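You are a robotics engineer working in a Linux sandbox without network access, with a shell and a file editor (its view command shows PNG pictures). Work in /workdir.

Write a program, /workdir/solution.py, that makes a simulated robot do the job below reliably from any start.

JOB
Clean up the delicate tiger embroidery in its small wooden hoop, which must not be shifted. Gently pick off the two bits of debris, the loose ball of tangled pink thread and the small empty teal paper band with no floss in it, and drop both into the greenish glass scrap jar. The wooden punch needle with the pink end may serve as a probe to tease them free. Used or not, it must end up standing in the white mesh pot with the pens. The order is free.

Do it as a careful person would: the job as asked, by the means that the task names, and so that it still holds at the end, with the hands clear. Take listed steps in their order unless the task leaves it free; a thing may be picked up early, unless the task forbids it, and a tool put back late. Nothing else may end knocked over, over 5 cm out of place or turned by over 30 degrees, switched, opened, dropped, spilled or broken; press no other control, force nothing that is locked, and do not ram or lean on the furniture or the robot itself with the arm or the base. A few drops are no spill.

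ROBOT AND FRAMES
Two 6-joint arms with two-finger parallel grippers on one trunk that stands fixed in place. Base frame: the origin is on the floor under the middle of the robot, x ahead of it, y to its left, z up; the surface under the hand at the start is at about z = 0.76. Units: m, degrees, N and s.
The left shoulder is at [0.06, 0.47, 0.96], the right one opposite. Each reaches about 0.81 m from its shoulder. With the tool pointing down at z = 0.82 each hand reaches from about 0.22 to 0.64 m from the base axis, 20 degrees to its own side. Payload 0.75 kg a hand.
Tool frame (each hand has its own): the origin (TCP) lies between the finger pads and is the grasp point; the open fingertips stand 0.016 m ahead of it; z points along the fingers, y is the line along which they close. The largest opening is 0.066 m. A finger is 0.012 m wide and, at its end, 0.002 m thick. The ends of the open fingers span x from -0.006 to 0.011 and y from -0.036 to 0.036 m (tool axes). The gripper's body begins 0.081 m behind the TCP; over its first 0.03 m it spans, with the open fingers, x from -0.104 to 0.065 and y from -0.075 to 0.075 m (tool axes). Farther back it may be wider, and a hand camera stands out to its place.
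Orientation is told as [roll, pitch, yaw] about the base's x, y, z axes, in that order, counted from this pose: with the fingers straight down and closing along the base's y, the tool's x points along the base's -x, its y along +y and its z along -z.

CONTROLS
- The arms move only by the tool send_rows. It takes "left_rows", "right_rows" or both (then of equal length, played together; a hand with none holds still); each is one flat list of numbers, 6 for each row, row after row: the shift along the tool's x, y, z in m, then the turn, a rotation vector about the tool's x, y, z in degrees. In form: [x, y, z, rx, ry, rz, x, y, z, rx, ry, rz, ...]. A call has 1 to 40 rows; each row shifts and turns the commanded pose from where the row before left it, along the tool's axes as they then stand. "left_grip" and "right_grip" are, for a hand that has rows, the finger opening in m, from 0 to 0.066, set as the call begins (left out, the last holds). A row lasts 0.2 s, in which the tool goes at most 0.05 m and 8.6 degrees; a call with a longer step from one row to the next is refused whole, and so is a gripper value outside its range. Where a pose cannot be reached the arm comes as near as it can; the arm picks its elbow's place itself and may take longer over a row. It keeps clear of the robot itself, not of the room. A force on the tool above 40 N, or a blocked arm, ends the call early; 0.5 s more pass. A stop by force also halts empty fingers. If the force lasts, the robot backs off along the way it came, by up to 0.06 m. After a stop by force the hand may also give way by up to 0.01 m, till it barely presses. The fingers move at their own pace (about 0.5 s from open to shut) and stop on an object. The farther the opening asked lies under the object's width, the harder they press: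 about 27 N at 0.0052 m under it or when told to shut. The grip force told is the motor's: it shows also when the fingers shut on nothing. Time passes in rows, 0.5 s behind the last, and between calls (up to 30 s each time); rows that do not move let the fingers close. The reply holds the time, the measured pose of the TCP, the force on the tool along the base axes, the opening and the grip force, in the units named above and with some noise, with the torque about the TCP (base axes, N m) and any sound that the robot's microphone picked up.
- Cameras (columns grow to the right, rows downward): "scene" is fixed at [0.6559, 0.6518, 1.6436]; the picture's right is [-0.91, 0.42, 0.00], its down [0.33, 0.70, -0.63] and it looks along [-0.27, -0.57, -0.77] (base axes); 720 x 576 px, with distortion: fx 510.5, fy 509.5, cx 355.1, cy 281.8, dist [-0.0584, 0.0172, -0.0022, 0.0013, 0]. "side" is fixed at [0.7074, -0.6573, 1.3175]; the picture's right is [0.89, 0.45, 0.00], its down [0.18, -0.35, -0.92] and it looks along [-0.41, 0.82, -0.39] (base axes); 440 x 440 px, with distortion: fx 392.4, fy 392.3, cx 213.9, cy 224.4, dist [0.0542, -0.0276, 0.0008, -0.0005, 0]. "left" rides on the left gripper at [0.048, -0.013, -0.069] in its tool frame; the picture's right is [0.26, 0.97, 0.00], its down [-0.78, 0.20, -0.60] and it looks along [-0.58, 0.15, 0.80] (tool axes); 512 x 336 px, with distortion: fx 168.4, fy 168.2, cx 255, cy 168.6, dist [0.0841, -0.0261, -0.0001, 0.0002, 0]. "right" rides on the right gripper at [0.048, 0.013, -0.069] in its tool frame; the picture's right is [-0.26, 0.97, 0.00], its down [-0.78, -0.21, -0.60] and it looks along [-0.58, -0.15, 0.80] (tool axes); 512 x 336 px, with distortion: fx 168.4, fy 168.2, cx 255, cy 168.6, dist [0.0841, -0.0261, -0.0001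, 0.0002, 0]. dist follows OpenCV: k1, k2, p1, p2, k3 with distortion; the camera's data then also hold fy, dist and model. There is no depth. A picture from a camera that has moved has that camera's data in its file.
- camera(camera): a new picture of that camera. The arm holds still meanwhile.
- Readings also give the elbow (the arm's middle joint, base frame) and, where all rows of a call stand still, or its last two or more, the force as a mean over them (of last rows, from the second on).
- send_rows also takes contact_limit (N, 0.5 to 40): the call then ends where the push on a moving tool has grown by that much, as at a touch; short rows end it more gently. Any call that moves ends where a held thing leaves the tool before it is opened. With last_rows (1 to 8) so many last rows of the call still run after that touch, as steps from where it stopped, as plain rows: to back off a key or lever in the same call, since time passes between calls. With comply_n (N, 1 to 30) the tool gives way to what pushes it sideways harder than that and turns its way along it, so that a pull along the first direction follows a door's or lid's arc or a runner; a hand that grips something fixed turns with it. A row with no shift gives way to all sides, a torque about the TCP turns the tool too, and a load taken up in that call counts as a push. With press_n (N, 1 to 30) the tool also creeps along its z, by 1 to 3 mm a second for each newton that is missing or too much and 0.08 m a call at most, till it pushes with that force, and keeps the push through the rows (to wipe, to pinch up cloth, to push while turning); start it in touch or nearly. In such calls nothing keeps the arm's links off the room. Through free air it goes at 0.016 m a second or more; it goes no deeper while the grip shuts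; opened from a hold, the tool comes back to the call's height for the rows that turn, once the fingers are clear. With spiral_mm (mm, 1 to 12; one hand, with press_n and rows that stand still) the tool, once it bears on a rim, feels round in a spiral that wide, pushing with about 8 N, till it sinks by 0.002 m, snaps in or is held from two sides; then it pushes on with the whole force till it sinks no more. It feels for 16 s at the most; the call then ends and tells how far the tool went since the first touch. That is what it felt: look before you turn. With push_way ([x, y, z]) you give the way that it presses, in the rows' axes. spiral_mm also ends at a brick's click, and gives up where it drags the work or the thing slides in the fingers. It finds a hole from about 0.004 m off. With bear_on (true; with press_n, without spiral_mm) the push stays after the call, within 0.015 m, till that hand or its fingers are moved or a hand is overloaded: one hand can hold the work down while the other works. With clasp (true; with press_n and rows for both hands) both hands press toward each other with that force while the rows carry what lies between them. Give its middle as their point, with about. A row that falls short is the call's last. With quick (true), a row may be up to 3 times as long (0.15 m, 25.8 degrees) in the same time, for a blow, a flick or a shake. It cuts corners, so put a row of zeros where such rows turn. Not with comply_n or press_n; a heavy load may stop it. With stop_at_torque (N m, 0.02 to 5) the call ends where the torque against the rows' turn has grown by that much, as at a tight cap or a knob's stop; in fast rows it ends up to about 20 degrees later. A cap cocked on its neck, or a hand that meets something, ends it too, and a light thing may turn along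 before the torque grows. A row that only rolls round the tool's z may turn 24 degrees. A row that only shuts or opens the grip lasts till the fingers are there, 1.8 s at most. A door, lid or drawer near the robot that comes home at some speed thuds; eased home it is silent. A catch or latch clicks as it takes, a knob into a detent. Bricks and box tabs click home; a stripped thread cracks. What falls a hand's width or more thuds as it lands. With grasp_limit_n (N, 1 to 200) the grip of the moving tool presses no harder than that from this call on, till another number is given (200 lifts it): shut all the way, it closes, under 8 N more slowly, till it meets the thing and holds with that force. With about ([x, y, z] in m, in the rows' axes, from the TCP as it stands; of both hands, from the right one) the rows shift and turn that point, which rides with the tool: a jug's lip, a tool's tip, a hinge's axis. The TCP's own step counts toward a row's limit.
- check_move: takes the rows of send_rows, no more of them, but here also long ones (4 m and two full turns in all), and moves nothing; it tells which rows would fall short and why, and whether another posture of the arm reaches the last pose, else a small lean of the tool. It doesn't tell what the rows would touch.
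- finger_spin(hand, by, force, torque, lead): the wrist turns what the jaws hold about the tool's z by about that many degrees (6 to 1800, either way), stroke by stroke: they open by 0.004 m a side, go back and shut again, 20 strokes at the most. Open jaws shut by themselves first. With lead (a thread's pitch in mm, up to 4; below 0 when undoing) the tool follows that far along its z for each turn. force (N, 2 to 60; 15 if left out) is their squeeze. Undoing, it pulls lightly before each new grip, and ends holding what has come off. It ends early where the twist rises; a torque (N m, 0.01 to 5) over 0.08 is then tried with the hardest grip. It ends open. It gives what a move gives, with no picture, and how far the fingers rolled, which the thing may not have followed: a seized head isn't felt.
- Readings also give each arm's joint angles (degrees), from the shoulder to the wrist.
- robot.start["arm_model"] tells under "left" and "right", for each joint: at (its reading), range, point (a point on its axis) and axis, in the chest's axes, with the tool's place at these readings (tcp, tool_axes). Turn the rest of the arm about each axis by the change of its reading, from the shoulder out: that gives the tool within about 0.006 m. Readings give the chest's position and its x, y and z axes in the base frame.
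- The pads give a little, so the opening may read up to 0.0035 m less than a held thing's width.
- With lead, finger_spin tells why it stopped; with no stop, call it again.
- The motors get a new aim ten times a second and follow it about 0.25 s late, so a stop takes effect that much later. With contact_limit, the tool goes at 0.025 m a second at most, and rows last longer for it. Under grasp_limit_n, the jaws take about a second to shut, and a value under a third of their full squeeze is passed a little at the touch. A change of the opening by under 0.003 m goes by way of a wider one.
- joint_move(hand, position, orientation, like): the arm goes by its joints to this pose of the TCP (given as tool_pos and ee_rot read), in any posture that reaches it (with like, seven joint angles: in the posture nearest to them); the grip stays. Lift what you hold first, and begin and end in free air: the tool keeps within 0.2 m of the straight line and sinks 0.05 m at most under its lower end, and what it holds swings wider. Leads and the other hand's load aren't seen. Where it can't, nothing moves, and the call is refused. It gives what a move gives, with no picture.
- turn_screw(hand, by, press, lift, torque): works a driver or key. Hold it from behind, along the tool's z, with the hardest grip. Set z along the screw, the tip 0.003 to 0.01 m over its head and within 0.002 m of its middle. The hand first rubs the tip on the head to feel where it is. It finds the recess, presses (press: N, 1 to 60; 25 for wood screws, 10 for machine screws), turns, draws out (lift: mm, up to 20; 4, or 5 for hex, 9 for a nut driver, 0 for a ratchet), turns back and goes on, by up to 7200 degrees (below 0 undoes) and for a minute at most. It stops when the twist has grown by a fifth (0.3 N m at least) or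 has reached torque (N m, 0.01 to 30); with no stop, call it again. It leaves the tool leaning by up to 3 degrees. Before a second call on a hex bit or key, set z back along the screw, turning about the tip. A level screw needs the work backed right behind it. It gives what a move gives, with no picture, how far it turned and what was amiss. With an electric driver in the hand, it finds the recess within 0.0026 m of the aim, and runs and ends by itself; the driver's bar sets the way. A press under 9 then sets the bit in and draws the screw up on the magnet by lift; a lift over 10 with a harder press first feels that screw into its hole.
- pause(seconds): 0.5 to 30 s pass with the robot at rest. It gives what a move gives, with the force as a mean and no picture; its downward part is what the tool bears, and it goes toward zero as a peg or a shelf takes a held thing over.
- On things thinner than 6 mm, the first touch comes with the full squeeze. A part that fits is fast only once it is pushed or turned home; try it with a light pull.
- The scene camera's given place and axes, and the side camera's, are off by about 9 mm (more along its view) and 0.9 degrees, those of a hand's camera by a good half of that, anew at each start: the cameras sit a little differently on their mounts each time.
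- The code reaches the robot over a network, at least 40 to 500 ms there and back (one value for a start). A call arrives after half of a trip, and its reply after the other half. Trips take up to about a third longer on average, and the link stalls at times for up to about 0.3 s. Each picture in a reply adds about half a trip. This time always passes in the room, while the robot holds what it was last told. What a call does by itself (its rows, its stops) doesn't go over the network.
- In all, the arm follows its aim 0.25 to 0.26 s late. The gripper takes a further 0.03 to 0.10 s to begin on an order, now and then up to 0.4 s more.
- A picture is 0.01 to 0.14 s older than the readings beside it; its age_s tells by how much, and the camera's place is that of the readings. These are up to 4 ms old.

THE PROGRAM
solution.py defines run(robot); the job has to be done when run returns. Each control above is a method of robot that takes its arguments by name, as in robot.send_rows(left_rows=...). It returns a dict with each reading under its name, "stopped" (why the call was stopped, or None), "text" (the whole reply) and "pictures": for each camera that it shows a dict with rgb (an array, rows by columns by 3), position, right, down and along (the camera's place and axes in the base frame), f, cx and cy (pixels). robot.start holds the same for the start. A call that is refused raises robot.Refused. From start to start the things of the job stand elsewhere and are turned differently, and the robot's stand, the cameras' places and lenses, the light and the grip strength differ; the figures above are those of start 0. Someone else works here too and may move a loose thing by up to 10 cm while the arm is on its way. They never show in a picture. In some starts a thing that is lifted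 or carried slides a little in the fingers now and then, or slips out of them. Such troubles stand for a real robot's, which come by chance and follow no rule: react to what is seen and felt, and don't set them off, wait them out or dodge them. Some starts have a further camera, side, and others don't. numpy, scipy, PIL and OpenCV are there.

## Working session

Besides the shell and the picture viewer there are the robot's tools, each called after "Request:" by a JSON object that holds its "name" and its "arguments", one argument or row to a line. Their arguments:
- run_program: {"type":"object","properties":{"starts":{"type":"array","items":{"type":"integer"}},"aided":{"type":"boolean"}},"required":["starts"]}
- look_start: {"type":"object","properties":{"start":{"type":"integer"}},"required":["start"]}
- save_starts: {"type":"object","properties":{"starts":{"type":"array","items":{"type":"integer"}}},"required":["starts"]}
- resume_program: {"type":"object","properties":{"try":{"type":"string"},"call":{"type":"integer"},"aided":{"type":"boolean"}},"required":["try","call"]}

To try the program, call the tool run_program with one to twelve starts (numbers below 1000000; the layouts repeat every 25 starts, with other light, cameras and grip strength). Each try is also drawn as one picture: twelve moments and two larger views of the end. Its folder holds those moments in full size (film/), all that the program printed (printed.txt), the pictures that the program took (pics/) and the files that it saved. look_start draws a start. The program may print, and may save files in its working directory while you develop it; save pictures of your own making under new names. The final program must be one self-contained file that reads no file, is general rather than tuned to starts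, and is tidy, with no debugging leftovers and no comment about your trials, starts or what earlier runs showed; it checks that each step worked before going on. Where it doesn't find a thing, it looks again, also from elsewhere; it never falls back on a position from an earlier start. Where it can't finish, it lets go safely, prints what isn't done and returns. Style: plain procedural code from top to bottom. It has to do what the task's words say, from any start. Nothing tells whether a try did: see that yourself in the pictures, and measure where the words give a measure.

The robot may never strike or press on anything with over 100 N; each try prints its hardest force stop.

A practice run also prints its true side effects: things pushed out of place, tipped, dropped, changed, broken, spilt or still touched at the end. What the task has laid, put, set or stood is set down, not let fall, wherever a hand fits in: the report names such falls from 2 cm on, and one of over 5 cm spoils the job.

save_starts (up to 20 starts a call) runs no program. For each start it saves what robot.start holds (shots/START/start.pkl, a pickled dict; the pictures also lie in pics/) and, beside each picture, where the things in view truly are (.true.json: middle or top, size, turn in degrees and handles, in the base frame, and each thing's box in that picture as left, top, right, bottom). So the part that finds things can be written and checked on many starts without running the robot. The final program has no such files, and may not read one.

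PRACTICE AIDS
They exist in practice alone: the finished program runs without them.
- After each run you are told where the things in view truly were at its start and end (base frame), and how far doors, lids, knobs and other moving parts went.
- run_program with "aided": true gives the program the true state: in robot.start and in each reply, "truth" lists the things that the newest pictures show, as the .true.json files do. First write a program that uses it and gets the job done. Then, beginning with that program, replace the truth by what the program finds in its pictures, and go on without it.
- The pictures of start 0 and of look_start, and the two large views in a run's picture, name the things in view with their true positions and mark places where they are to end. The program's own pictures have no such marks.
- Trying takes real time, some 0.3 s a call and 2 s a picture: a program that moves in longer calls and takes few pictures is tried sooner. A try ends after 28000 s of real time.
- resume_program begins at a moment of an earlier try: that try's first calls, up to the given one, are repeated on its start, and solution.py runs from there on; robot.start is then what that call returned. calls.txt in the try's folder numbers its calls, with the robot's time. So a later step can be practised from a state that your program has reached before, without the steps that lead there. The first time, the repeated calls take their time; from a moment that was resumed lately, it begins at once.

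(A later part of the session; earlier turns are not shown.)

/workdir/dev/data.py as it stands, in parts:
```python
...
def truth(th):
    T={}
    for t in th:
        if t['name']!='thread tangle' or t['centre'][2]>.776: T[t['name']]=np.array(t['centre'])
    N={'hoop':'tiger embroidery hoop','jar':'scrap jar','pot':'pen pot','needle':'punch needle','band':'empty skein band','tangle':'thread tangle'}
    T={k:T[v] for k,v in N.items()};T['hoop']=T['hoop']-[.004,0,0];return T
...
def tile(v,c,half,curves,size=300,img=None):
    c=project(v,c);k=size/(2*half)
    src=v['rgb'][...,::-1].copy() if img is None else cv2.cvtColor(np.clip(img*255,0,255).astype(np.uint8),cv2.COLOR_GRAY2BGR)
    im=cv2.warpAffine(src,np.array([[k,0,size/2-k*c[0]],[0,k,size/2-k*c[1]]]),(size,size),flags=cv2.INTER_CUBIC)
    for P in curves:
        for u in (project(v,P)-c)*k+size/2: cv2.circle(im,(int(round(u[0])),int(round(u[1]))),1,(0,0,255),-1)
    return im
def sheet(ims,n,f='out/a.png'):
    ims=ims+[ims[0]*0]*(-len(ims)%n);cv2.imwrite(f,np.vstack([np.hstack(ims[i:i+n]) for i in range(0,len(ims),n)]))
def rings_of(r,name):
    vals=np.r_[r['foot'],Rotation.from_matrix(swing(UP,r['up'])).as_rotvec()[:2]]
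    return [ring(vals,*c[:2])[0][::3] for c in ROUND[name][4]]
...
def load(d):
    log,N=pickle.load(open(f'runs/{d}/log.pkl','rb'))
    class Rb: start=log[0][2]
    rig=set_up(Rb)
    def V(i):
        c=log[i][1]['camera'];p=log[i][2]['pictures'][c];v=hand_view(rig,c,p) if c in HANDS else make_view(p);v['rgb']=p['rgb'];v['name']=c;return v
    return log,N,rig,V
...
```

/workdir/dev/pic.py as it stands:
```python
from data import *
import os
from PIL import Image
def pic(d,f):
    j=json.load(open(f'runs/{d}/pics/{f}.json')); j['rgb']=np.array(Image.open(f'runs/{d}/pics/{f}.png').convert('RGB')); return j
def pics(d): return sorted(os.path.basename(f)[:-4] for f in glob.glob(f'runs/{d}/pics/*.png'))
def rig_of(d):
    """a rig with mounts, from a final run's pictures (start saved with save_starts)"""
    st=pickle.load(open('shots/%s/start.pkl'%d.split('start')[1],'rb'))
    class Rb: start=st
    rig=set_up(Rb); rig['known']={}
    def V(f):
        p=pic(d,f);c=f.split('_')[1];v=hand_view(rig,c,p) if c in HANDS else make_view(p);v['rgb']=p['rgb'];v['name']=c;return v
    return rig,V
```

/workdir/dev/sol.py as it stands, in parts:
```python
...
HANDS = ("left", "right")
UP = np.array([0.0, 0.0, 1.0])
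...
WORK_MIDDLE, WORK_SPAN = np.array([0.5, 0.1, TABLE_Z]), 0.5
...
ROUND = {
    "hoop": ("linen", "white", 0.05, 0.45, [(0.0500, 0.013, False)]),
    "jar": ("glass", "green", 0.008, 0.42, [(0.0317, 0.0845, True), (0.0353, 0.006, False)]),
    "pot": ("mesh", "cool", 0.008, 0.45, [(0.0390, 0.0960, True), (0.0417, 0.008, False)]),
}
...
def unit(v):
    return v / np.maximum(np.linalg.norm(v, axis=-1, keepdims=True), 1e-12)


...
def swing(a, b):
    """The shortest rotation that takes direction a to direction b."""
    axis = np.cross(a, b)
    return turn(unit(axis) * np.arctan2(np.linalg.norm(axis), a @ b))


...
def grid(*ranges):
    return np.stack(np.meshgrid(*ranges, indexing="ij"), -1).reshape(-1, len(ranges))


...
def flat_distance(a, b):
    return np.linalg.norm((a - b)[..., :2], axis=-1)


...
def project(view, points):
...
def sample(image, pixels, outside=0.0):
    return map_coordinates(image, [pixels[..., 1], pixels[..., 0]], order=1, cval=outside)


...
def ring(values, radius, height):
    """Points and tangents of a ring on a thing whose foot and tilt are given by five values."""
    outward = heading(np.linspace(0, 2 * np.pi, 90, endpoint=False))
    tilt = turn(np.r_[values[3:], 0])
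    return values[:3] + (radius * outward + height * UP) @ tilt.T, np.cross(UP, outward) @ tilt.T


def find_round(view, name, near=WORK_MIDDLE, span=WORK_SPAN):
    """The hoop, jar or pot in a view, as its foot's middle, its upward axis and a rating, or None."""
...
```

View /workdir/out/a.png

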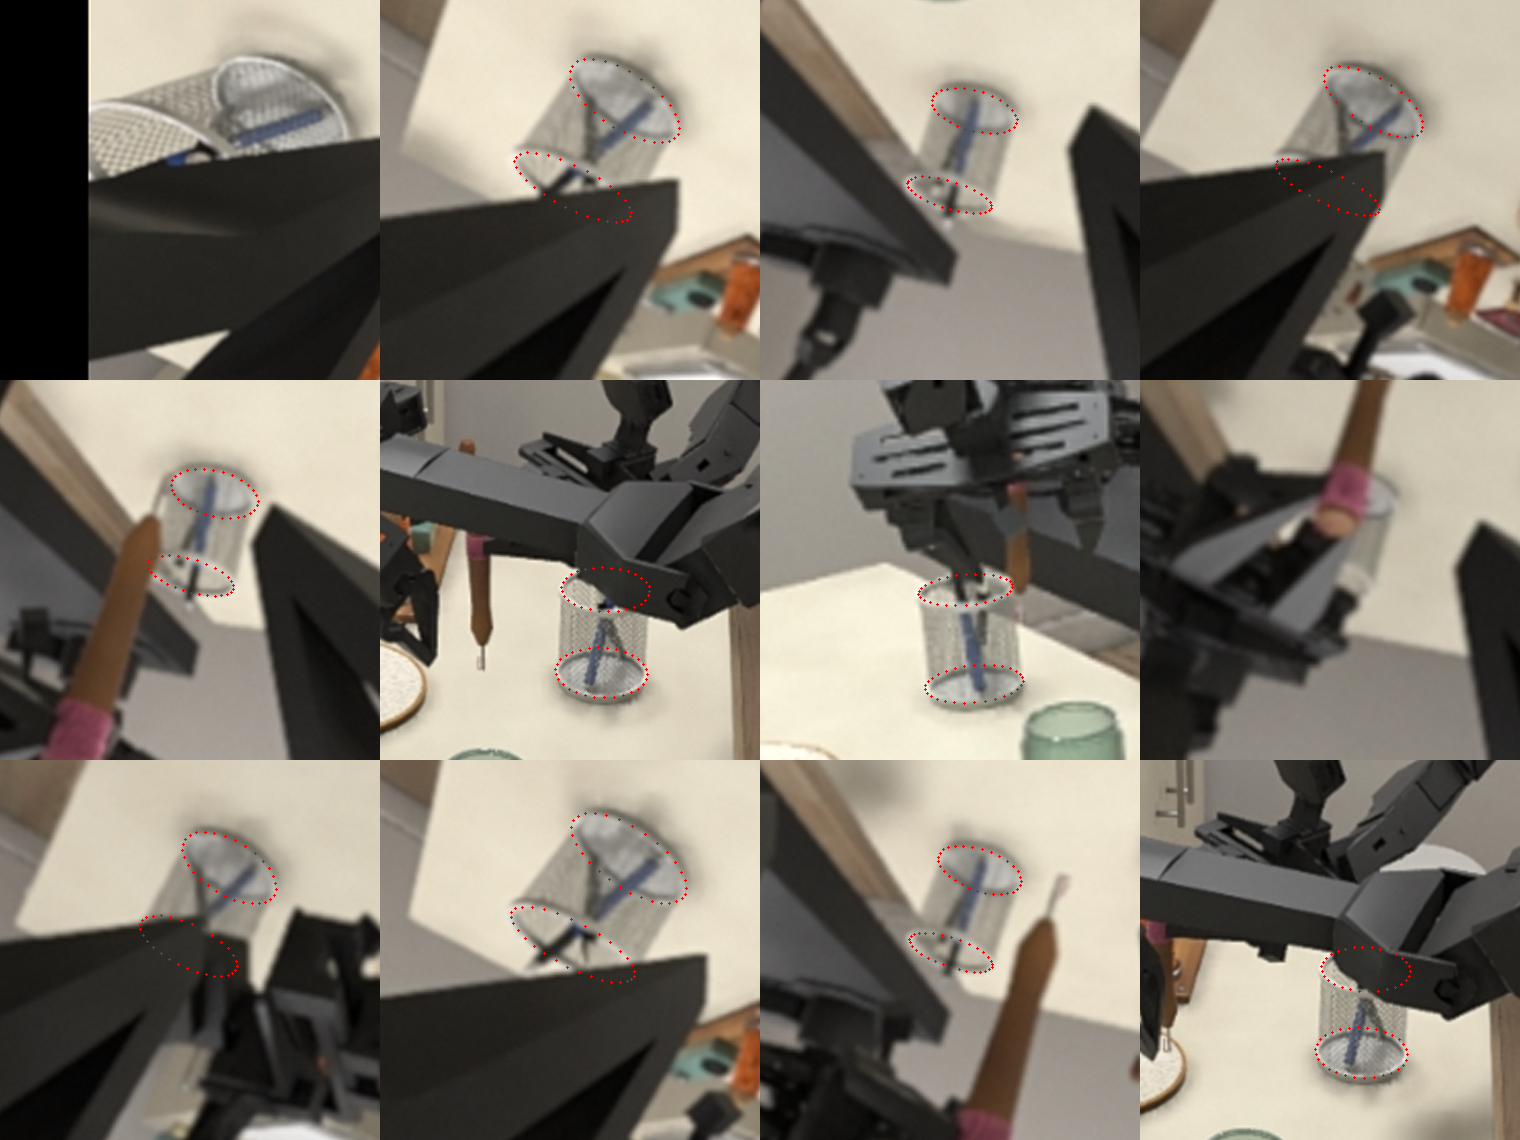

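```bash
cd /workdir; nproc; cat > dev/t46.py <<'E'
from pic import *
from multiprocessing import Pool
import sol
def feats(v,r,name):
    rad={'jar':.035,'pot':.04,'hoop':.04}[name]; H={'jar':.075,'pot':.09,'hoop':.013}[name]
    across=unit(np.cross(r['up'],r['foot']-v['place']))
    g=grid(np.linspace(.15,.85,8)*H,np.linspace(-.7,.7,8)*rad)
    P=r['foot']+g[:,:1]*r['up']+g[:,1:]*across
    u=project(v,P)
    return [float(np.mean(sample(v[k],u))) for k in('glass','mesh','linen','green','cool','light')]
def job(d):
    cv2.setNumThreads(1)
    out=[]
    if os.path.exists(f'runs/{d}/log.pkl'):
        log,N,rig,V=load(d); T=truth(log[0][2]['truth']); idx=[i for i,l in enumerate(log) if l[0]=='camera']
    else:
        s=d.split('start')[1]
        rig,V=rig_of(d); T=truth(sum([json.load(open(f))['things'] for f in glob.glob(f'shots/{s}/pics/*.true.json')],[])); idx=pics(d)
    seen=[]
    for i in idx:
        v=V(i)
        if v['place'][2]<.97: continue
        if v['name'] in HANDS and any(n==v['name'] and np.linalg.norm(p-v['place'])<.03 for n,p in seen): continue
        if v['name'] not in HANDS and sum(n==v['name'] for n,p in seen)>2: continue
        seen.append((v['name'],v['place']))
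        for name in ROUND:
            r=find_round(v,name)
            if r: out.append((d,i,v['name'],name,float(flat_distance(r['foot'],T[name])),r['foot'],r['up'],float(r['rating']),feats(v,r,name),float(np.linalg.norm(r['foot']-v['place'])),min(T,key=lambda k:flat_distance(r['foot'],T[k]) if k in ROUND else 9)))
    return out
if __name__=='__main__':
    D=[f.split('/')[1] for f in sorted(glob.glob('runs/04[2456]*/log.pkl'))]+['048_start100','048_start306']
    with Pool(4) as p: R=sum(p.map(job,D,1),[])
    pickle.dump(R,open('out/round.pkl','wb')); print(len(R))
E
time python3 dev/t46.py
```

```text
2
Still running in the background as job /tmp/bash_jobs.1000/3c09dcbc6583 (pid 8938).
```

```bash
cd /workdir; cat > dev/t47.py <<'E'
from data import *
R=pickle.load(open('out/round.pkl','rb'))
np.set_printoptions(precision=2)
for name in ROUND:
    for kind in (('scene','side'),HANDS):
        A=[r for r in R if r[3]==name and r[2] in kind]
        good=[r for r in A if r[4]<.07]; bad=[r for r in A if r[4]>=.07]
        F=lambda L:np.array([[r[7],np.linalg.norm(r[6][:2]),r[5][2]-.76,r[9],r[4]]+r[8] for r in L])
        print(name,kind,len(good),len(bad),' rating tilt dz dist err | glass mesh linen green cool light')
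        print(np.percentile(F(good),[0,2,50,98,100],axis=0))
        if len(bad)>14: print('bad\n',np.percentile(F(bad),[0,10,50,90,100],axis=0))
        for r in sorted(bad,key=lambda r:-r[7])[:7]: print('   ',r[0],r[1],r[2],r[5][:2],r[10],F([r])[0])
E
python3 dev/t47.py
```

```text
hoop ('scene', 'side') 104 0  rating tilt dz dist err | glass mesh linen green cool light
[[ 0.86  0.   -0.02  0.66  0.    0.    0.18  0.5  -0.18 -0.13  0.63]
 [ 0.87  0.   -0.02  0.66  0.    0.    0.2   0.51 -0.18 -0.12  0.63]
 [ 0.98  0.01 -0.    1.1   0.01  0.    0.38  0.64 -0.02 -0.    0.73]
 [ 1.    0.05  0.02  1.55  0.03  0.07  0.68  0.81  0.1   0.14  0.85]
 [ 1.    0.06  0.02  1.55  0.03  0.08  0.69  0.87  0.1   0.14  0.87]]
hoop ('left', 'right') 87 46  rating tilt dz dist err | glass mesh linen green cool light
[[ 0.51  0.01 -0.04  0.25  0.    0.    0.01  0.01 -0.1  -0.11  0.27]
 [ 0.55  0.02 -0.04  0.25  0.    0.    0.22  0.34 -0.08 -0.09  0.48]
 [ 0.94  0.05 -0.    0.44  0.02  0.03  0.46  0.73 -0.02  0.05  0.77]
 [ 1.    0.1   0.02  0.73  0.04  0.1   0.8   0.86  0.16  0.22  0.87]
 [ 1.    0.1   0.02  0.74  0.06  0.11  0.81  0.87  0.17  0.24  0.89]]
bad
 [[ 0.46  0.   -0.03  0.22  0.08  0.    0.    0.23 -0.44 -0.85  0.53]
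 [ 0.47  0.04 -0.    0.25  0.36  0.    0.01  0.79 -0.03 -0.03  0.83]
 [ 0.56  0.15  0.05  0.34  0.44  0.    0.29  1.   -0.    0.02  1.03]
 [ 0.76  0.71  0.08  0.44  0.68  0.    0.55  1.    0.02  0.06  1.07]
 [ 0.98  0.78  0.11  0.81  0.75  0.06  0.81  1.    0.15  0.22  1.08]]
    044_start71 170 left [ 0.45 -0.03] pot [0.98 0.03 0.1  0.39 0.39 0.   0.52 1.   0.01 0.05 1.04]
    044_start67 186 left [ 0.47 -0.03] pot [0.9  0.1  0.11 0.38 0.38 0.   0.45 1.   0.01 0.04 1.06]
    044_start50 190 right [ 0.39 -0.34] pot [ 0.82  0.73  0.08  0.34  0.75  0.    0.    0.84 -0.02 -0.04  0.88]
    042_start38 130 right [ 0.44 -0.27] pot [ 0.78  0.74  0.06  0.29  0.65  0.    0.05  0.76 -0.02 -0.03  0.81]
    044_start52 129 right [ 0.38 -0.27] pot [ 0.77  0.69  0.11  0.24  0.68  0.    0.01  0.82 -0.02 -0.03  0.85]
    045_start51 250 right [ 0.42 -0.3 ] pot [ 0.76  0.71  0.08  0.27  0.69  0.    0.    0.76 -0.07 -0.1   0.82]
    042_start35 133 right [ 0.49 -0.08] pot [ 0.73  0.04  0.08  0.29  0.46  0.    0.28  1.   -0.    0.02  1.04]
jar ('scene', 'side') 99 0  rating tilt dz dist err | glass mesh linen green cool light
[[ 0.49  0.   -0.02  0.79  0.    0.41  0.3   0.29  0.01 -0.09  0.52]
 [ 0.53  0.   -0.02  0.88  0.    0.43  0.31  0.31  0.05 -0.03  0.54]
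 [ 0.76  0.01  0.    1.08  0.01  0.79  0.56  0.39  0.1   0.04  0.58]
 [ 0.9   0.04  0.02  1.6   0.04  0.89  0.69  0.5   0.13  0.08  0.66]
 [ 0.94  0.05  0.02  1.6   0.04  0.9   0.77  0.5   0.14  0.09  0.66]]
jar ('left', 'right') 76 18  rating tilt dz dist err | glass mesh linen green cool light
[[ 0.42  0.01 -0.02  0.22  0.    0.04  0.03  0.18 -0.12 -0.21  0.42]
 [ 0.45  0.01 -0.02  0.22  0.    0.04  0.03  0.24 -0.12 -0.2   0.45]
 [ 0.77  0.05 -0.    0.28  0.01  0.11  0.2   0.36 -0.01 -0.04  0.56]
 [ 0.89  0.1   0.01  0.59  0.04  0.8   0.7   0.51  0.14  0.12  0.64]
 [ 0.91  0.34  0.01  0.62  0.05  0.83  0.7   0.8   0.15  0.15  0.84]]
bad
 [[ 0.43  0.01 -0.09  0.36  0.09  0.    0.03  0.17 -0.06 -0.07  0.43]
 [ 0.45  0.05 -0.07  0.36  0.1   0.    0.16  0.31 -0.03 -0.05  0.53]
 [ 0.5   0.35 -0.    0.68  0.43  0.06  0.27  0.6   0.03  0.01  0.72]
 [ 0.6   0.4   0.01  0.81  0.57  0.81  0.62  0.71  0.15  0.09  0.79]
 [ 0.61  0.45  0.02  0.93  0.61  0.95  0.64  0.85  0.15  0.1   0.87]]
    042_start35 137 right [0.52 0.35] jar [ 0.61  0.35 -0.07  0.78  0.14  0.73  0.61  0.4   0.12  0.07  0.6 ]
    048_start100 017_left left [0.82 0.34] hoop [0.61 0.36 0.01 0.36 0.43 0.06 0.16 0.64 0.03 0.01 0.74]
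    044_start54 164 right [0.48 0.32] jar [ 0.6   0.38 -0.07  0.81  0.09  0.71  0.63  0.34  0.15  0.1   0.55]
    048_start306 166_left left [0.79 0.36] hoop [ 0.59  0.45 -0.01  0.42  0.52  0.05  0.27  0.57  0.03  0.04  0.67]
    048_start306 021_left left [0.82 0.35] hoop [ 0.58  0.41 -0.01  0.37  0.55  0.07  0.17  0.62  0.02 -0.    0.73]
    045_start53 302 right [0.43 0.24] jar [ 0.56  0.35 -0.07  0.73  0.14  0.95  0.64  0.53  0.15  0.08  0.67]
    042_start38 10 left [0.82 0.36] hoop [0.55 0.37 0.01 0.36 0.56 0.05 0.16 0.64 0.02 0.01 0.74]
pot ('scene', 'side') 71 0  rating tilt dz dist err | glass mesh linen green cool light
[[ 0.63  0.   -0.01  0.72  0.    0.    0.18  0.51 -0.05 -0.    0.59]
 [ 0.63  0.   -0.01  0.72  0.    0.    0.18  0.51 -0.05 -0.    0.59]
 [ 0.82  0.01  0.    1.09  0.01  0.    0.47  0.61  0.02  0.07  0.66]
 [ 0.89  0.05  0.03  1.53  0.03  0.    0.76  0.69  0.05  0.17  0.71]
 [ 0.91  0.06  0.03  1.53  0.03  0.    0.76  0.69  0.05  0.17  0.71]]
pot ('left', 'right') 85 48  rating tilt dz dist err | glass mesh linen green cool light
[[ 0.48  0.   -0.02  0.27  0.    0.    0.09  0.45 -0.05 -0.02  0.54]
 [ 0.54  0.01 -0.02  0.28  0.    0.    0.31  0.5  -0.01  0.03  0.58]
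 [ 0.8   0.04 -0.    0.35  0.01  0.    0.48  0.61  0.01  0.06  0.66]
 [ 0.88  0.12  0.02  0.46  0.03  0.    0.63  0.74  0.04  0.15  0.76]
 [ 0.9   0.12  0.02  0.5   0.03  0.    0.65  0.76  0.05  0.17  0.78]]
bad
 [[ 0.45  0.02 -0.06  0.26  0.21  0.    0.04  0.19 -0.13 -0.22  0.43]
 [ 0.47  0.03 -0.05  0.26  0.24  0.01  0.07  0.27 -0.1  -0.15  0.49]
 [ 0.76  0.06 -0.05  0.32  0.32  0.07  0.2   0.4  -0.02 -0.05  0.57]
 [ 0.89  0.1   0.02  0.47  0.53  0.64  0.64  0.79  0.12  0.1   0.84]
 [ 0.93  0.21  0.05  0.78  0.78  0.71  0.7   0.83  0.13  0.12  0.88]]
    048_start100 010_left left [0.43 0.14] jar [ 0.93  0.03 -0.06  0.41  0.25  0.08  0.7   0.8   0.03  0.08  0.85]
    045_start92 55 left [0.39 0.17] jar [ 0.92  0.08 -0.05  0.32  0.32  0.09  0.12  0.28 -0.08 -0.15  0.51]
    044_start67 142 left [0.39 0.17] jar [ 0.9   0.09 -0.05  0.3   0.32  0.08  0.25  0.19 -0.04 -0.1   0.43]
    044_start67 56 left [0.39 0.17] jar [ 0.89  0.08 -0.05  0.32  0.33  0.05  0.07  0.26 -0.12 -0.21  0.49]
    042_start42 59 left [0.4  0.17] jar [ 0.89  0.08 -0.05  0.33  0.33  0.12  0.18  0.36 -0.02 -0.06  0.54]
    046_start57 62 left [0.42 0.28] jar [ 0.89  0.05 -0.05  0.3   0.38  0.08  0.12  0.35 -0.05 -0.1   0.55]
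    046_start92 69 left [0.39 0.17] jar [ 0.89  0.08 -0.05  0.29  0.32  0.12  0.14  0.27 -0.06 -0.12  0.5 ]
```

```bash
cd /workdir; cat > dev/t48.py <<'E'
from pic import *
R=pickle.load(open('out/round.pkl','rb'));out=[];cur=None
for r in R:
    d,i,cam,name=r[:4]
    if d!=cur:
        cur=d; V=load(d)[3] if os.path.exists(f'runs/{d}/log.pkl') else rig_of(d)[1]; last=None
    if last!=i: v=V(i); last=i
    rad,h={'jar':(.0317,.0845),'pot':(.039,.096),'hoop':(.052,.013)}[name]
    vals=np.r_[r[5],Rotation.from_matrix(swing(UP,r[6])).as_rotvec()[:2]]
    u=project(v,ring(vals,rad,h)[0]); L=sample(v['light'],u); ok=L>.3
    f=[np.median(sample(v[k],u)[ok]) if ok.any() else 0 for k in('green','cool','light')]
    out.append(r+([f[0],f[1],f[1]-f[0],f[2]],))
pickle.dump(out,open('out/round2.pkl','wb'))
E
time python3 dev/t48.py; cat > dev/t47.py <<'E'
from data import *
R=pickle.load(open('out/round2.pkl','rb'))
np.set_printoptions(precision=2)
for name in ROUND:
    A=[r for r in R if r[3]==name]
    F=lambda L:np.array([[r[7],np.linalg.norm(r[6][:2]),r[5][2]-.76,r[9],r[4]]+r[11] for r in L])
    good=[r for r in A if r[4]<.07]; bad=[r for r in A if r[4]>=.07 and np.linalg.norm(r[6][:2])<.2 and abs(r[5][2]-.76)<.06]
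    print(name,len(good),len(bad),' rating tilt dz dist err | g-r b-r b-g light')
    print(np.percentile(F(good),[0,2,50,98,100],axis=0))
    if len(bad)>14: print('bad\n',np.percentile(F(bad),[0,10,50,90,100],axis=0)); bad=[r for r in bad if r[11][2]>-.0]
    for r in sorted(bad,key=lambda r:-r[7])[:14]: print('   ',r[0],r[1],r[2],r[5][:2],r[10],F([r])[0])
E
python3 dev/t47.py
```

```text
hoop 191 17  rating tilt dz dist err | g-r b-r b-g light
[[ 0.51  0.   -0.04  0.25  0.   -0.2  -0.39 -0.2   0.58]
 [ 0.6   0.   -0.04  0.25  0.   -0.18 -0.34 -0.18  0.6 ]
 [ 0.98  0.02 -0.    0.73  0.01 -0.13 -0.23 -0.1   0.66]
 [ 1.    0.1   0.02  1.49  0.03 -0.05 -0.05  0.    0.78]
 [ 1.    0.1   0.02  1.55  0.06 -0.03 -0.01  0.02  0.8 ]]
bad
 [[ 0.46  0.   -0.03  0.22  0.08 -0.14 -0.26 -0.15  0.57]
 [ 0.47  0.04 -0.    0.28  0.09 -0.1  -0.23 -0.11  0.67]
 [ 0.56  0.1   0.02  0.4   0.38 -0.06 -0.1  -0.05  0.79]
 [ 0.59  0.15  0.05  0.69  0.49 -0.02 -0.04 -0.    0.89]
 [ 0.6   0.17  0.06  0.81  0.68 -0.    0.06  0.06  0.91]]
    044_start54 128 right [0.63 0.27] hoop [ 0.57  0.    0.02  0.61  0.09 -0.08 -0.08  0.    0.67]
    042_start37 133 right [0.65 0.27] hoop [ 0.46  0.07 -0.01  0.62  0.09 -0.    0.06  0.06  0.8 ]
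jar 175 4  rating tilt dz dist err | g-r b-r b-g light
[[ 0.42  0.   -0.02  0.22  0.    0.04  0.   -0.04  0.37]
 [ 0.48  0.   -0.02  0.22  0.    0.05  0.03 -0.04  0.54]
 [ 0.76  0.02 -0.    0.9   0.01  0.1   0.09 -0.01  0.64]
 [ 0.9   0.09  0.02  1.48  0.04  0.14  0.15  0.02  0.72]
 [ 0.94  0.34  0.02  1.6   0.05  0.15  0.16  0.02  0.73]]
    045_start55 283 right [0.71 0.41] hoop [ 0.5   0.08  0.02  0.78  0.4  -0.06 -0.09 -0.03  0.44]
    045_start55 238 right [0.71 0.45] hoop [ 0.5   0.05  0.01  0.8   0.43 -0.04 -0.08 -0.03  0.51]
    044_start67 186 left [ 0.57 -0.4 ] pot [ 0.45  0.05 -0.02  0.72  0.59 -0.02 -0.05 -0.02  0.61]
    046_start58 60 left [0.83 0.35] hoop [ 0.43  0.01  0.01  0.37  0.35 -0.09 -0.11 -0.02  0.54]
pot 156 46  rating tilt dz dist err | g-r b-r b-g light
[[ 0.48  0.   -0.02  0.27  0.   -0.02  0.01  0.01  0.73]
 [ 0.6   0.   -0.02  0.28  0.   -0.01  0.02  0.02  0.78]
 [ 0.81  0.03  0.    0.43  0.01  0.01  0.06  0.05  0.95]
 [ 0.89  0.1   0.02  1.44  0.03  0.03  0.09  0.06  1.04]
 [ 0.91  0.12  0.03  1.53  0.03  0.03  0.1   0.07  1.11]]
bad
 [[ 0.45  0.02 -0.06  0.26  0.21 -0.02 -0.03 -0.03  0.62]
 [ 0.47  0.03 -0.05  0.26  0.24  0.    0.   -0.02  0.66]
 [ 0.76  0.06 -0.05  0.32  0.32  0.1   0.1   0.01  0.68]
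 [ 0.89  0.1   0.02  0.46  0.53  0.13  0.14  0.02  0.85]
 [ 0.92  0.15  0.05  0.78  0.78  0.14  0.15  0.08  0.92]]
    045_start92 55 left [0.39 0.17] jar [ 0.92  0.08 -0.05  0.32  0.32  0.12  0.13  0.01  0.68]
    044_start67 142 left [0.39 0.17] jar [ 0.9   0.09 -0.05  0.3   0.32  0.12  0.12  0.01  0.67]
    044_start67 56 left [0.39 0.17] jar [ 0.89  0.08 -0.05  0.32  0.33  0.11  0.13  0.02  0.68]
    042_start42 59 left [0.4  0.17] jar [ 0.89  0.08 -0.05  0.33  0.33  0.12  0.13  0.01  0.66]
    046_start57 62 left [0.42 0.28] jar [ 0.89  0.05 -0.05  0.3   0.38  0.11  0.11  0.    0.67]
    046_start92 69 left [0.39 0.17] jar [ 0.89  0.08 -0.05  0.29  0.32  0.13  0.14  0.01  0.67]
    044_start71 60 left [0.4  0.18] jar [ 0.87  0.04 -0.06  0.34  0.33  0.1   0.1   0.    0.69]
    042_start37 53 left [0.36 0.21] jar [ 0.86  0.06 -0.06  0.34  0.31  0.08  0.09  0.01  0.69]
    044_start54 51 left [0.44 0.25] jar [ 0.85  0.04 -0.05  0.32  0.36  0.11  0.12  0.01  0.68]
    046_start57 380 left [0.43 0.27] jar [ 0.85  0.06 -0.06  0.33  0.38  0.1   0.1   0.    0.68]
    042_start42 70 left [0.39 0.17] jar [ 0.84  0.09 -0.05  0.31  0.32  0.12  0.13  0.    0.65]
    048_start100 089_left left [0.43 0.16] jar [ 0.84  0.04 -0.05  0.3   0.27  0.11  0.12  0.01  0.67]
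    042_start42 61 left [0.39 0.16] jar [ 0.83  0.09 -0.04  0.27  0.32  0.14  0.15  0.01  0.67]
    045_start51 67 left [0.29 0.17] jar [ 0.83  0.05 -0.05  0.33  0.27  0.07  0.08  0.    0.72]
real	0m16.164s
user	0m12.244s
sys	0m3.920s
```

```bash
cd /workdir; cat > dev/t45.py <<'E'
from pic import *
d='048_start306'
ims=[cv2.resize(pic(d,f)['rgb'][...,::-1],(512,336)) for f in ('148_left','152_left','155_left','159_left','162_right','000_right')]
sheet(ims,3)
E
python3 dev/t45.py
```

```text
(no output)
```

View /workdir/out/a.png

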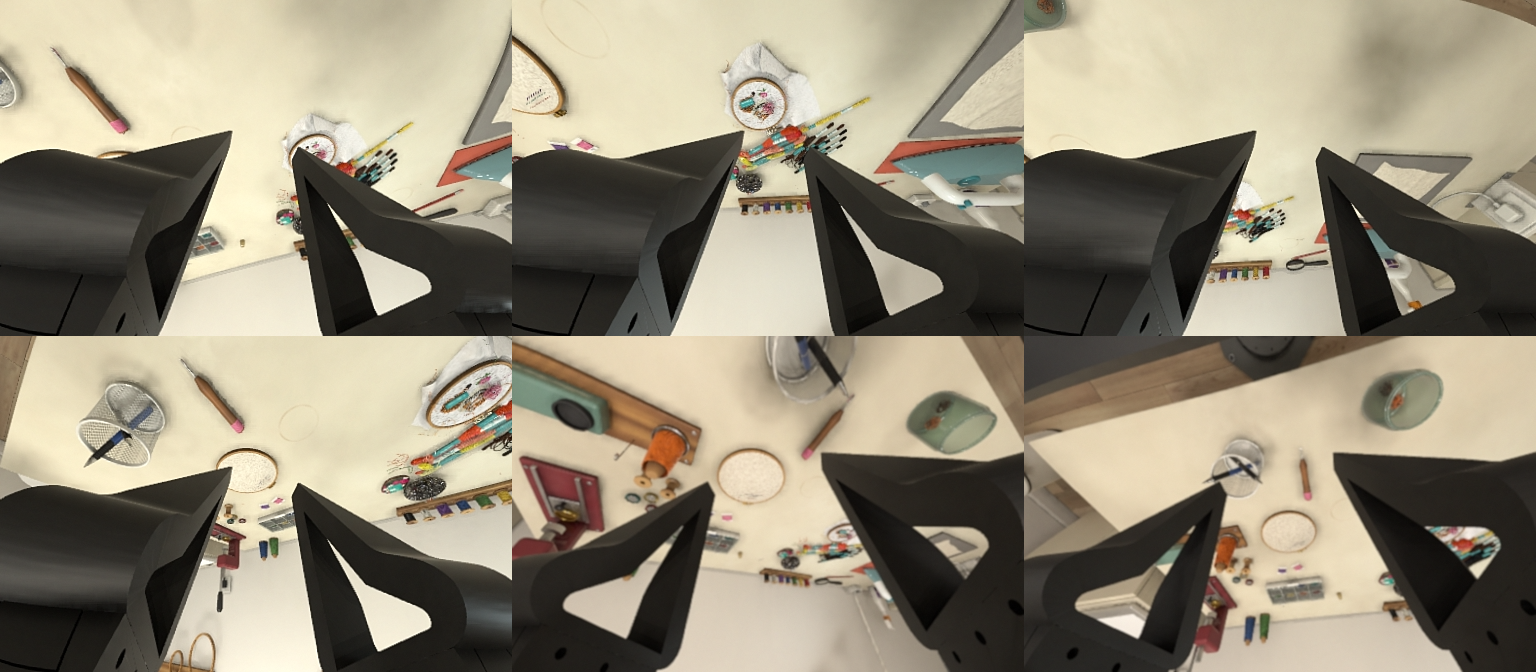

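```bash
cd /workdir; cat > dev/t45.py <<'E'
from pic import *
import sol
d='048_start306'; rig,V=rig_of(d)
fo=sol.fit_outline
def spy(shape,guess,*a):
    r=fo(shape,guess,*a); print('   ',guess[:3].round(3),r[0].round(3),r[1].round(2)); return r
sol.fit_outline=spy
ims=[]
for f in ('159_left','000_right','007_side'):
    v=V(f); print(f)
    for near,span in ((WORK_MIDDLE,.5),(np.array([.35,-.1,.76]),.15)):
        r=find_round(v,'pot',near,span); print(r)
    p=np.array([.35,-.1,.81]); half=.12*v['focal'][0]/np.linalg.norm(p-v['place'])
    T=dict(foot=np.array([.35,-.1,.76]),up=UP)
    ims+=[tile(v,p,half,rings_of(r or T,'pot'),300),tile(v,p,half,[],300,v['mesh']),tile(v,p,half,[],300,v['cool']*3+.3)]
sheet(ims,3)
E
python3 dev/t45.py
```

```text
159_left
    [0.596 0.346 0.75 ] [ 0.607  0.345  0.745 -0.038 -0.08 ] [0.11 0.46]
    [0.594 0.338 0.76 ] [ 0.582  0.325  0.774 -0.028  0.028] [0.03 0.78]
    [0.596 0.326 0.76 ] [0.598 0.333 0.759 0.021 0.006] [0.08 0.56]
    [0.604 0.344 0.76 ] [ 0.597  0.346  0.764 -0.009  0.017] [0.06 0.13]
None
    [ 0.346 -0.098  0.78 ] [ 0.339 -0.11   0.777 -0.065  0.081] [0.94 0.92]
    [ 0.348 -0.108  0.77 ] [ 0.339 -0.11   0.777 -0.065  0.081] [0.94 0.93]
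    [ 0.35 -0.12  0.76] [ 0.339 -0.11   0.777 -0.065  0.081] [0.94 0.92]
    [ 0.352 -0.13   0.75 ] [ 0.339 -0.11   0.777 -0.065  0.081] [0.94 0.93]
{'foot': array([ 0.3389, -0.1097,  0.7769]), 'up': array([0.0812, 0.0649, 0.9946]), 'rating': np.float64(0.9388724521901158)}
000_right
    [ 0.352 -0.108  0.77 ] [ 0.355 -0.112  0.765 -0.029 -0.027] [0.64 0.81]
    [ 0.356 -0.112  0.76 ] [ 0.355 -0.112  0.765 -0.029 -0.027] [0.64 0.81]
    [0.338 0.198 0.78 ] [ 0.34   0.203  0.763 -0.045 -0.005] [0.02 0.53]
    [ 0.348 -0.104  0.78 ] [ 0.355 -0.112  0.765 -0.029 -0.027] [0.64 0.81]
{'foot': array([ 0.3554, -0.112 ,  0.7648]), 'up': array([-0.0268,  0.0291,  0.9992]), 'rating': np.float64(0.722991043777664)}
    [ 0.352 -0.108  0.77 ] [ 0.355 -0.112  0.765 -0.029 -0.027] [0.64 0.81]
    [ 0.356 -0.112  0.76 ] [ 0.355 -0.112  0.765 -0.029 -0.027] [0.64 0.81]
    [ 0.348 -0.104  0.78 ] [ 0.355 -0.112  0.765 -0.029 -0.027] [0.64 0.81]
    [ 0.358 -0.116  0.75 ] [ 0.355 -0.112  0.765 -0.029 -0.027] [0.64 0.81]
{'foot': array([ 0.3554, -0.112 ,  0.7648]), 'up': array([-0.0268,  0.0291,  0.9992]), 'rating': np.float64(0.722991043777664)}
007_side
    [0.776 0.514 0.76 ] [0.77  0.531 0.767 0.046 0.022] [0.32 0.31]
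    [0.684 0.53  0.76 ] [ 0.685  0.502  0.744  0.028 -0.027] [0.79 0.07]
    [0.668 0.348 0.76 ] [ 0.685  0.531  0.847 -0.024 -0.014] [0.03 0.99]
None
    [ 0.358 -0.1    0.76 ] [ 0.347 -0.122  0.751  0.004  0.067] [0.32 0.73]
    [ 0.246 -0.032  0.76 ] [ 0.245 -0.029  0.762 -0.103  0.015] [0.3 0.7]
    [ 0.318 -0.16   0.76 ] [ 0.242 -0.409  0.689 -0.131  0.058] [0.47 0.12]
{'foot': array([ 0.3472, -0.1221,  0.7509]), 'up': array([ 0.0673, -0.0042,  0.9977]), 'rating': np.float64(0.4861031745383857)}
```

View /workdir/out/a.png

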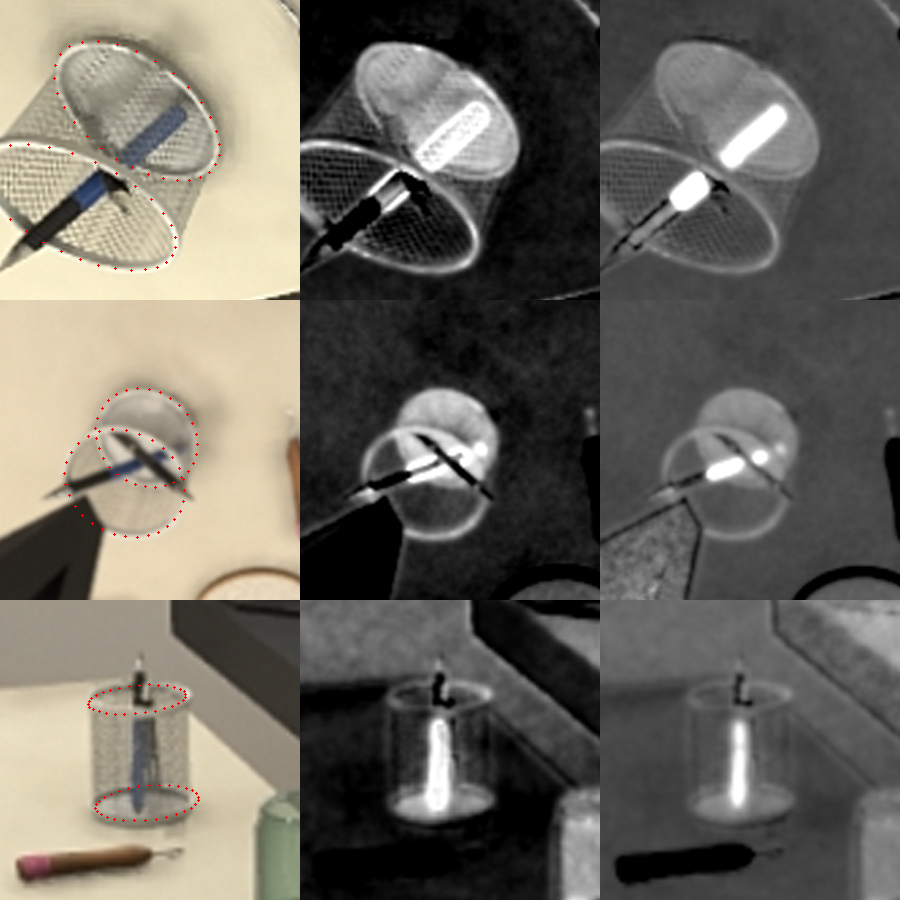

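```bash
cd /workdir; cat > dev/t49.py <<'E'
from pic import *
for d in sorted(os.listdir('runs')):
    if d[:3] not in('048','044'): continue
    s=''
    for f in pics(d):
        if 'left' in f or 'right' in f:
            rgb=pic(d,f)['rgb']; c=(rgb[...,1]>=254).mean()
            s+=f[4].upper()+('%d '%(c*100) if c>.02 else '')
    print(d,s[:200])
E
python3 dev/t49.py; grep camera runs/048_start306/calls.txt | head -12 | tr '\n' ';'
```

```text
044_start50 LRLLLL2 LLLLLLLLLLLLLLLLLLLLLLLLLLRRRLLLLRRRRRRRR
044_start52 LRLLLLLLLLLLLLLLLLLLLLLLLL2 LLLLLLLRRRLLLLRRRRRRRR
044_start54 LRLLLLLLLLLLLLLLLLLLLLLLLLLLLLLLRRR4 LLLLRRRRRRRR
044_start67 LRLLLLLLLLLLLLLLLLLLLLLLLLLLLLLLLRRRRRRRLLLLLLLL
044_start71 LRLLLLLLLLLLLLLLLLLL3 LLLLL4 LLLLLL3 LRRRRRR4 RLLLLLLLLLL13 
048_start100 LRLLLLLLLLL5 LLLLLLLLLLLLLLL3 LLLLLLLLLLRRRRLLLLLLLLLL3 LLLLLLLLLLLLLLLLLLLLLLLLLLLLLLLLLLLLLLLLLLLLLLLLLLL
048_start203 LRLLLLLLLLLLLLLLLLLLLLLLLLLLLLLLRRRLLLLRRRRRRRR
048_start306 L11 RL24 LL27 LL23 L10 L36 LLL29 LLL19 LL6 LL3 L3 LLL37 LLLLLLRL4 
048_start409 LRLLLLLLLLLLLLLLLLLLLLLLLLLLLLLLRRRLLLLLRRRRRRRR
048_start512 LRLLLLLLLLLLLLLLLLLLLLLLLLLLLLLLRRRLLLLRRRRRRRR
048_start615 LRL39 LLLLLLLLLLLLLLLLLLLLLLLLLLLLLRRRL3 LLLRRRRRRRR
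048_start718 LRLLLLLLLLLLLLLLLLLLLLLLLLLLLLLLLRRRLLLLLLLLRRRR4 R8 RRR
048_start821 LRLLLLLLLLLLLLLLLLLLLLLLLLLLLLLLRRRRRRRRLLLLLLLLLL
3 10.4 s camera;4 11.4 s camera;5 12.8 s camera;6 14.7 s camera;8 19.3 s camera;11 29.4 s camera;13 35.9 s camera;14 36.5 s camera;17 43.9 s camera;22 53.7 s camera;27 63.2 s camera;32 72.7 s camera;
```

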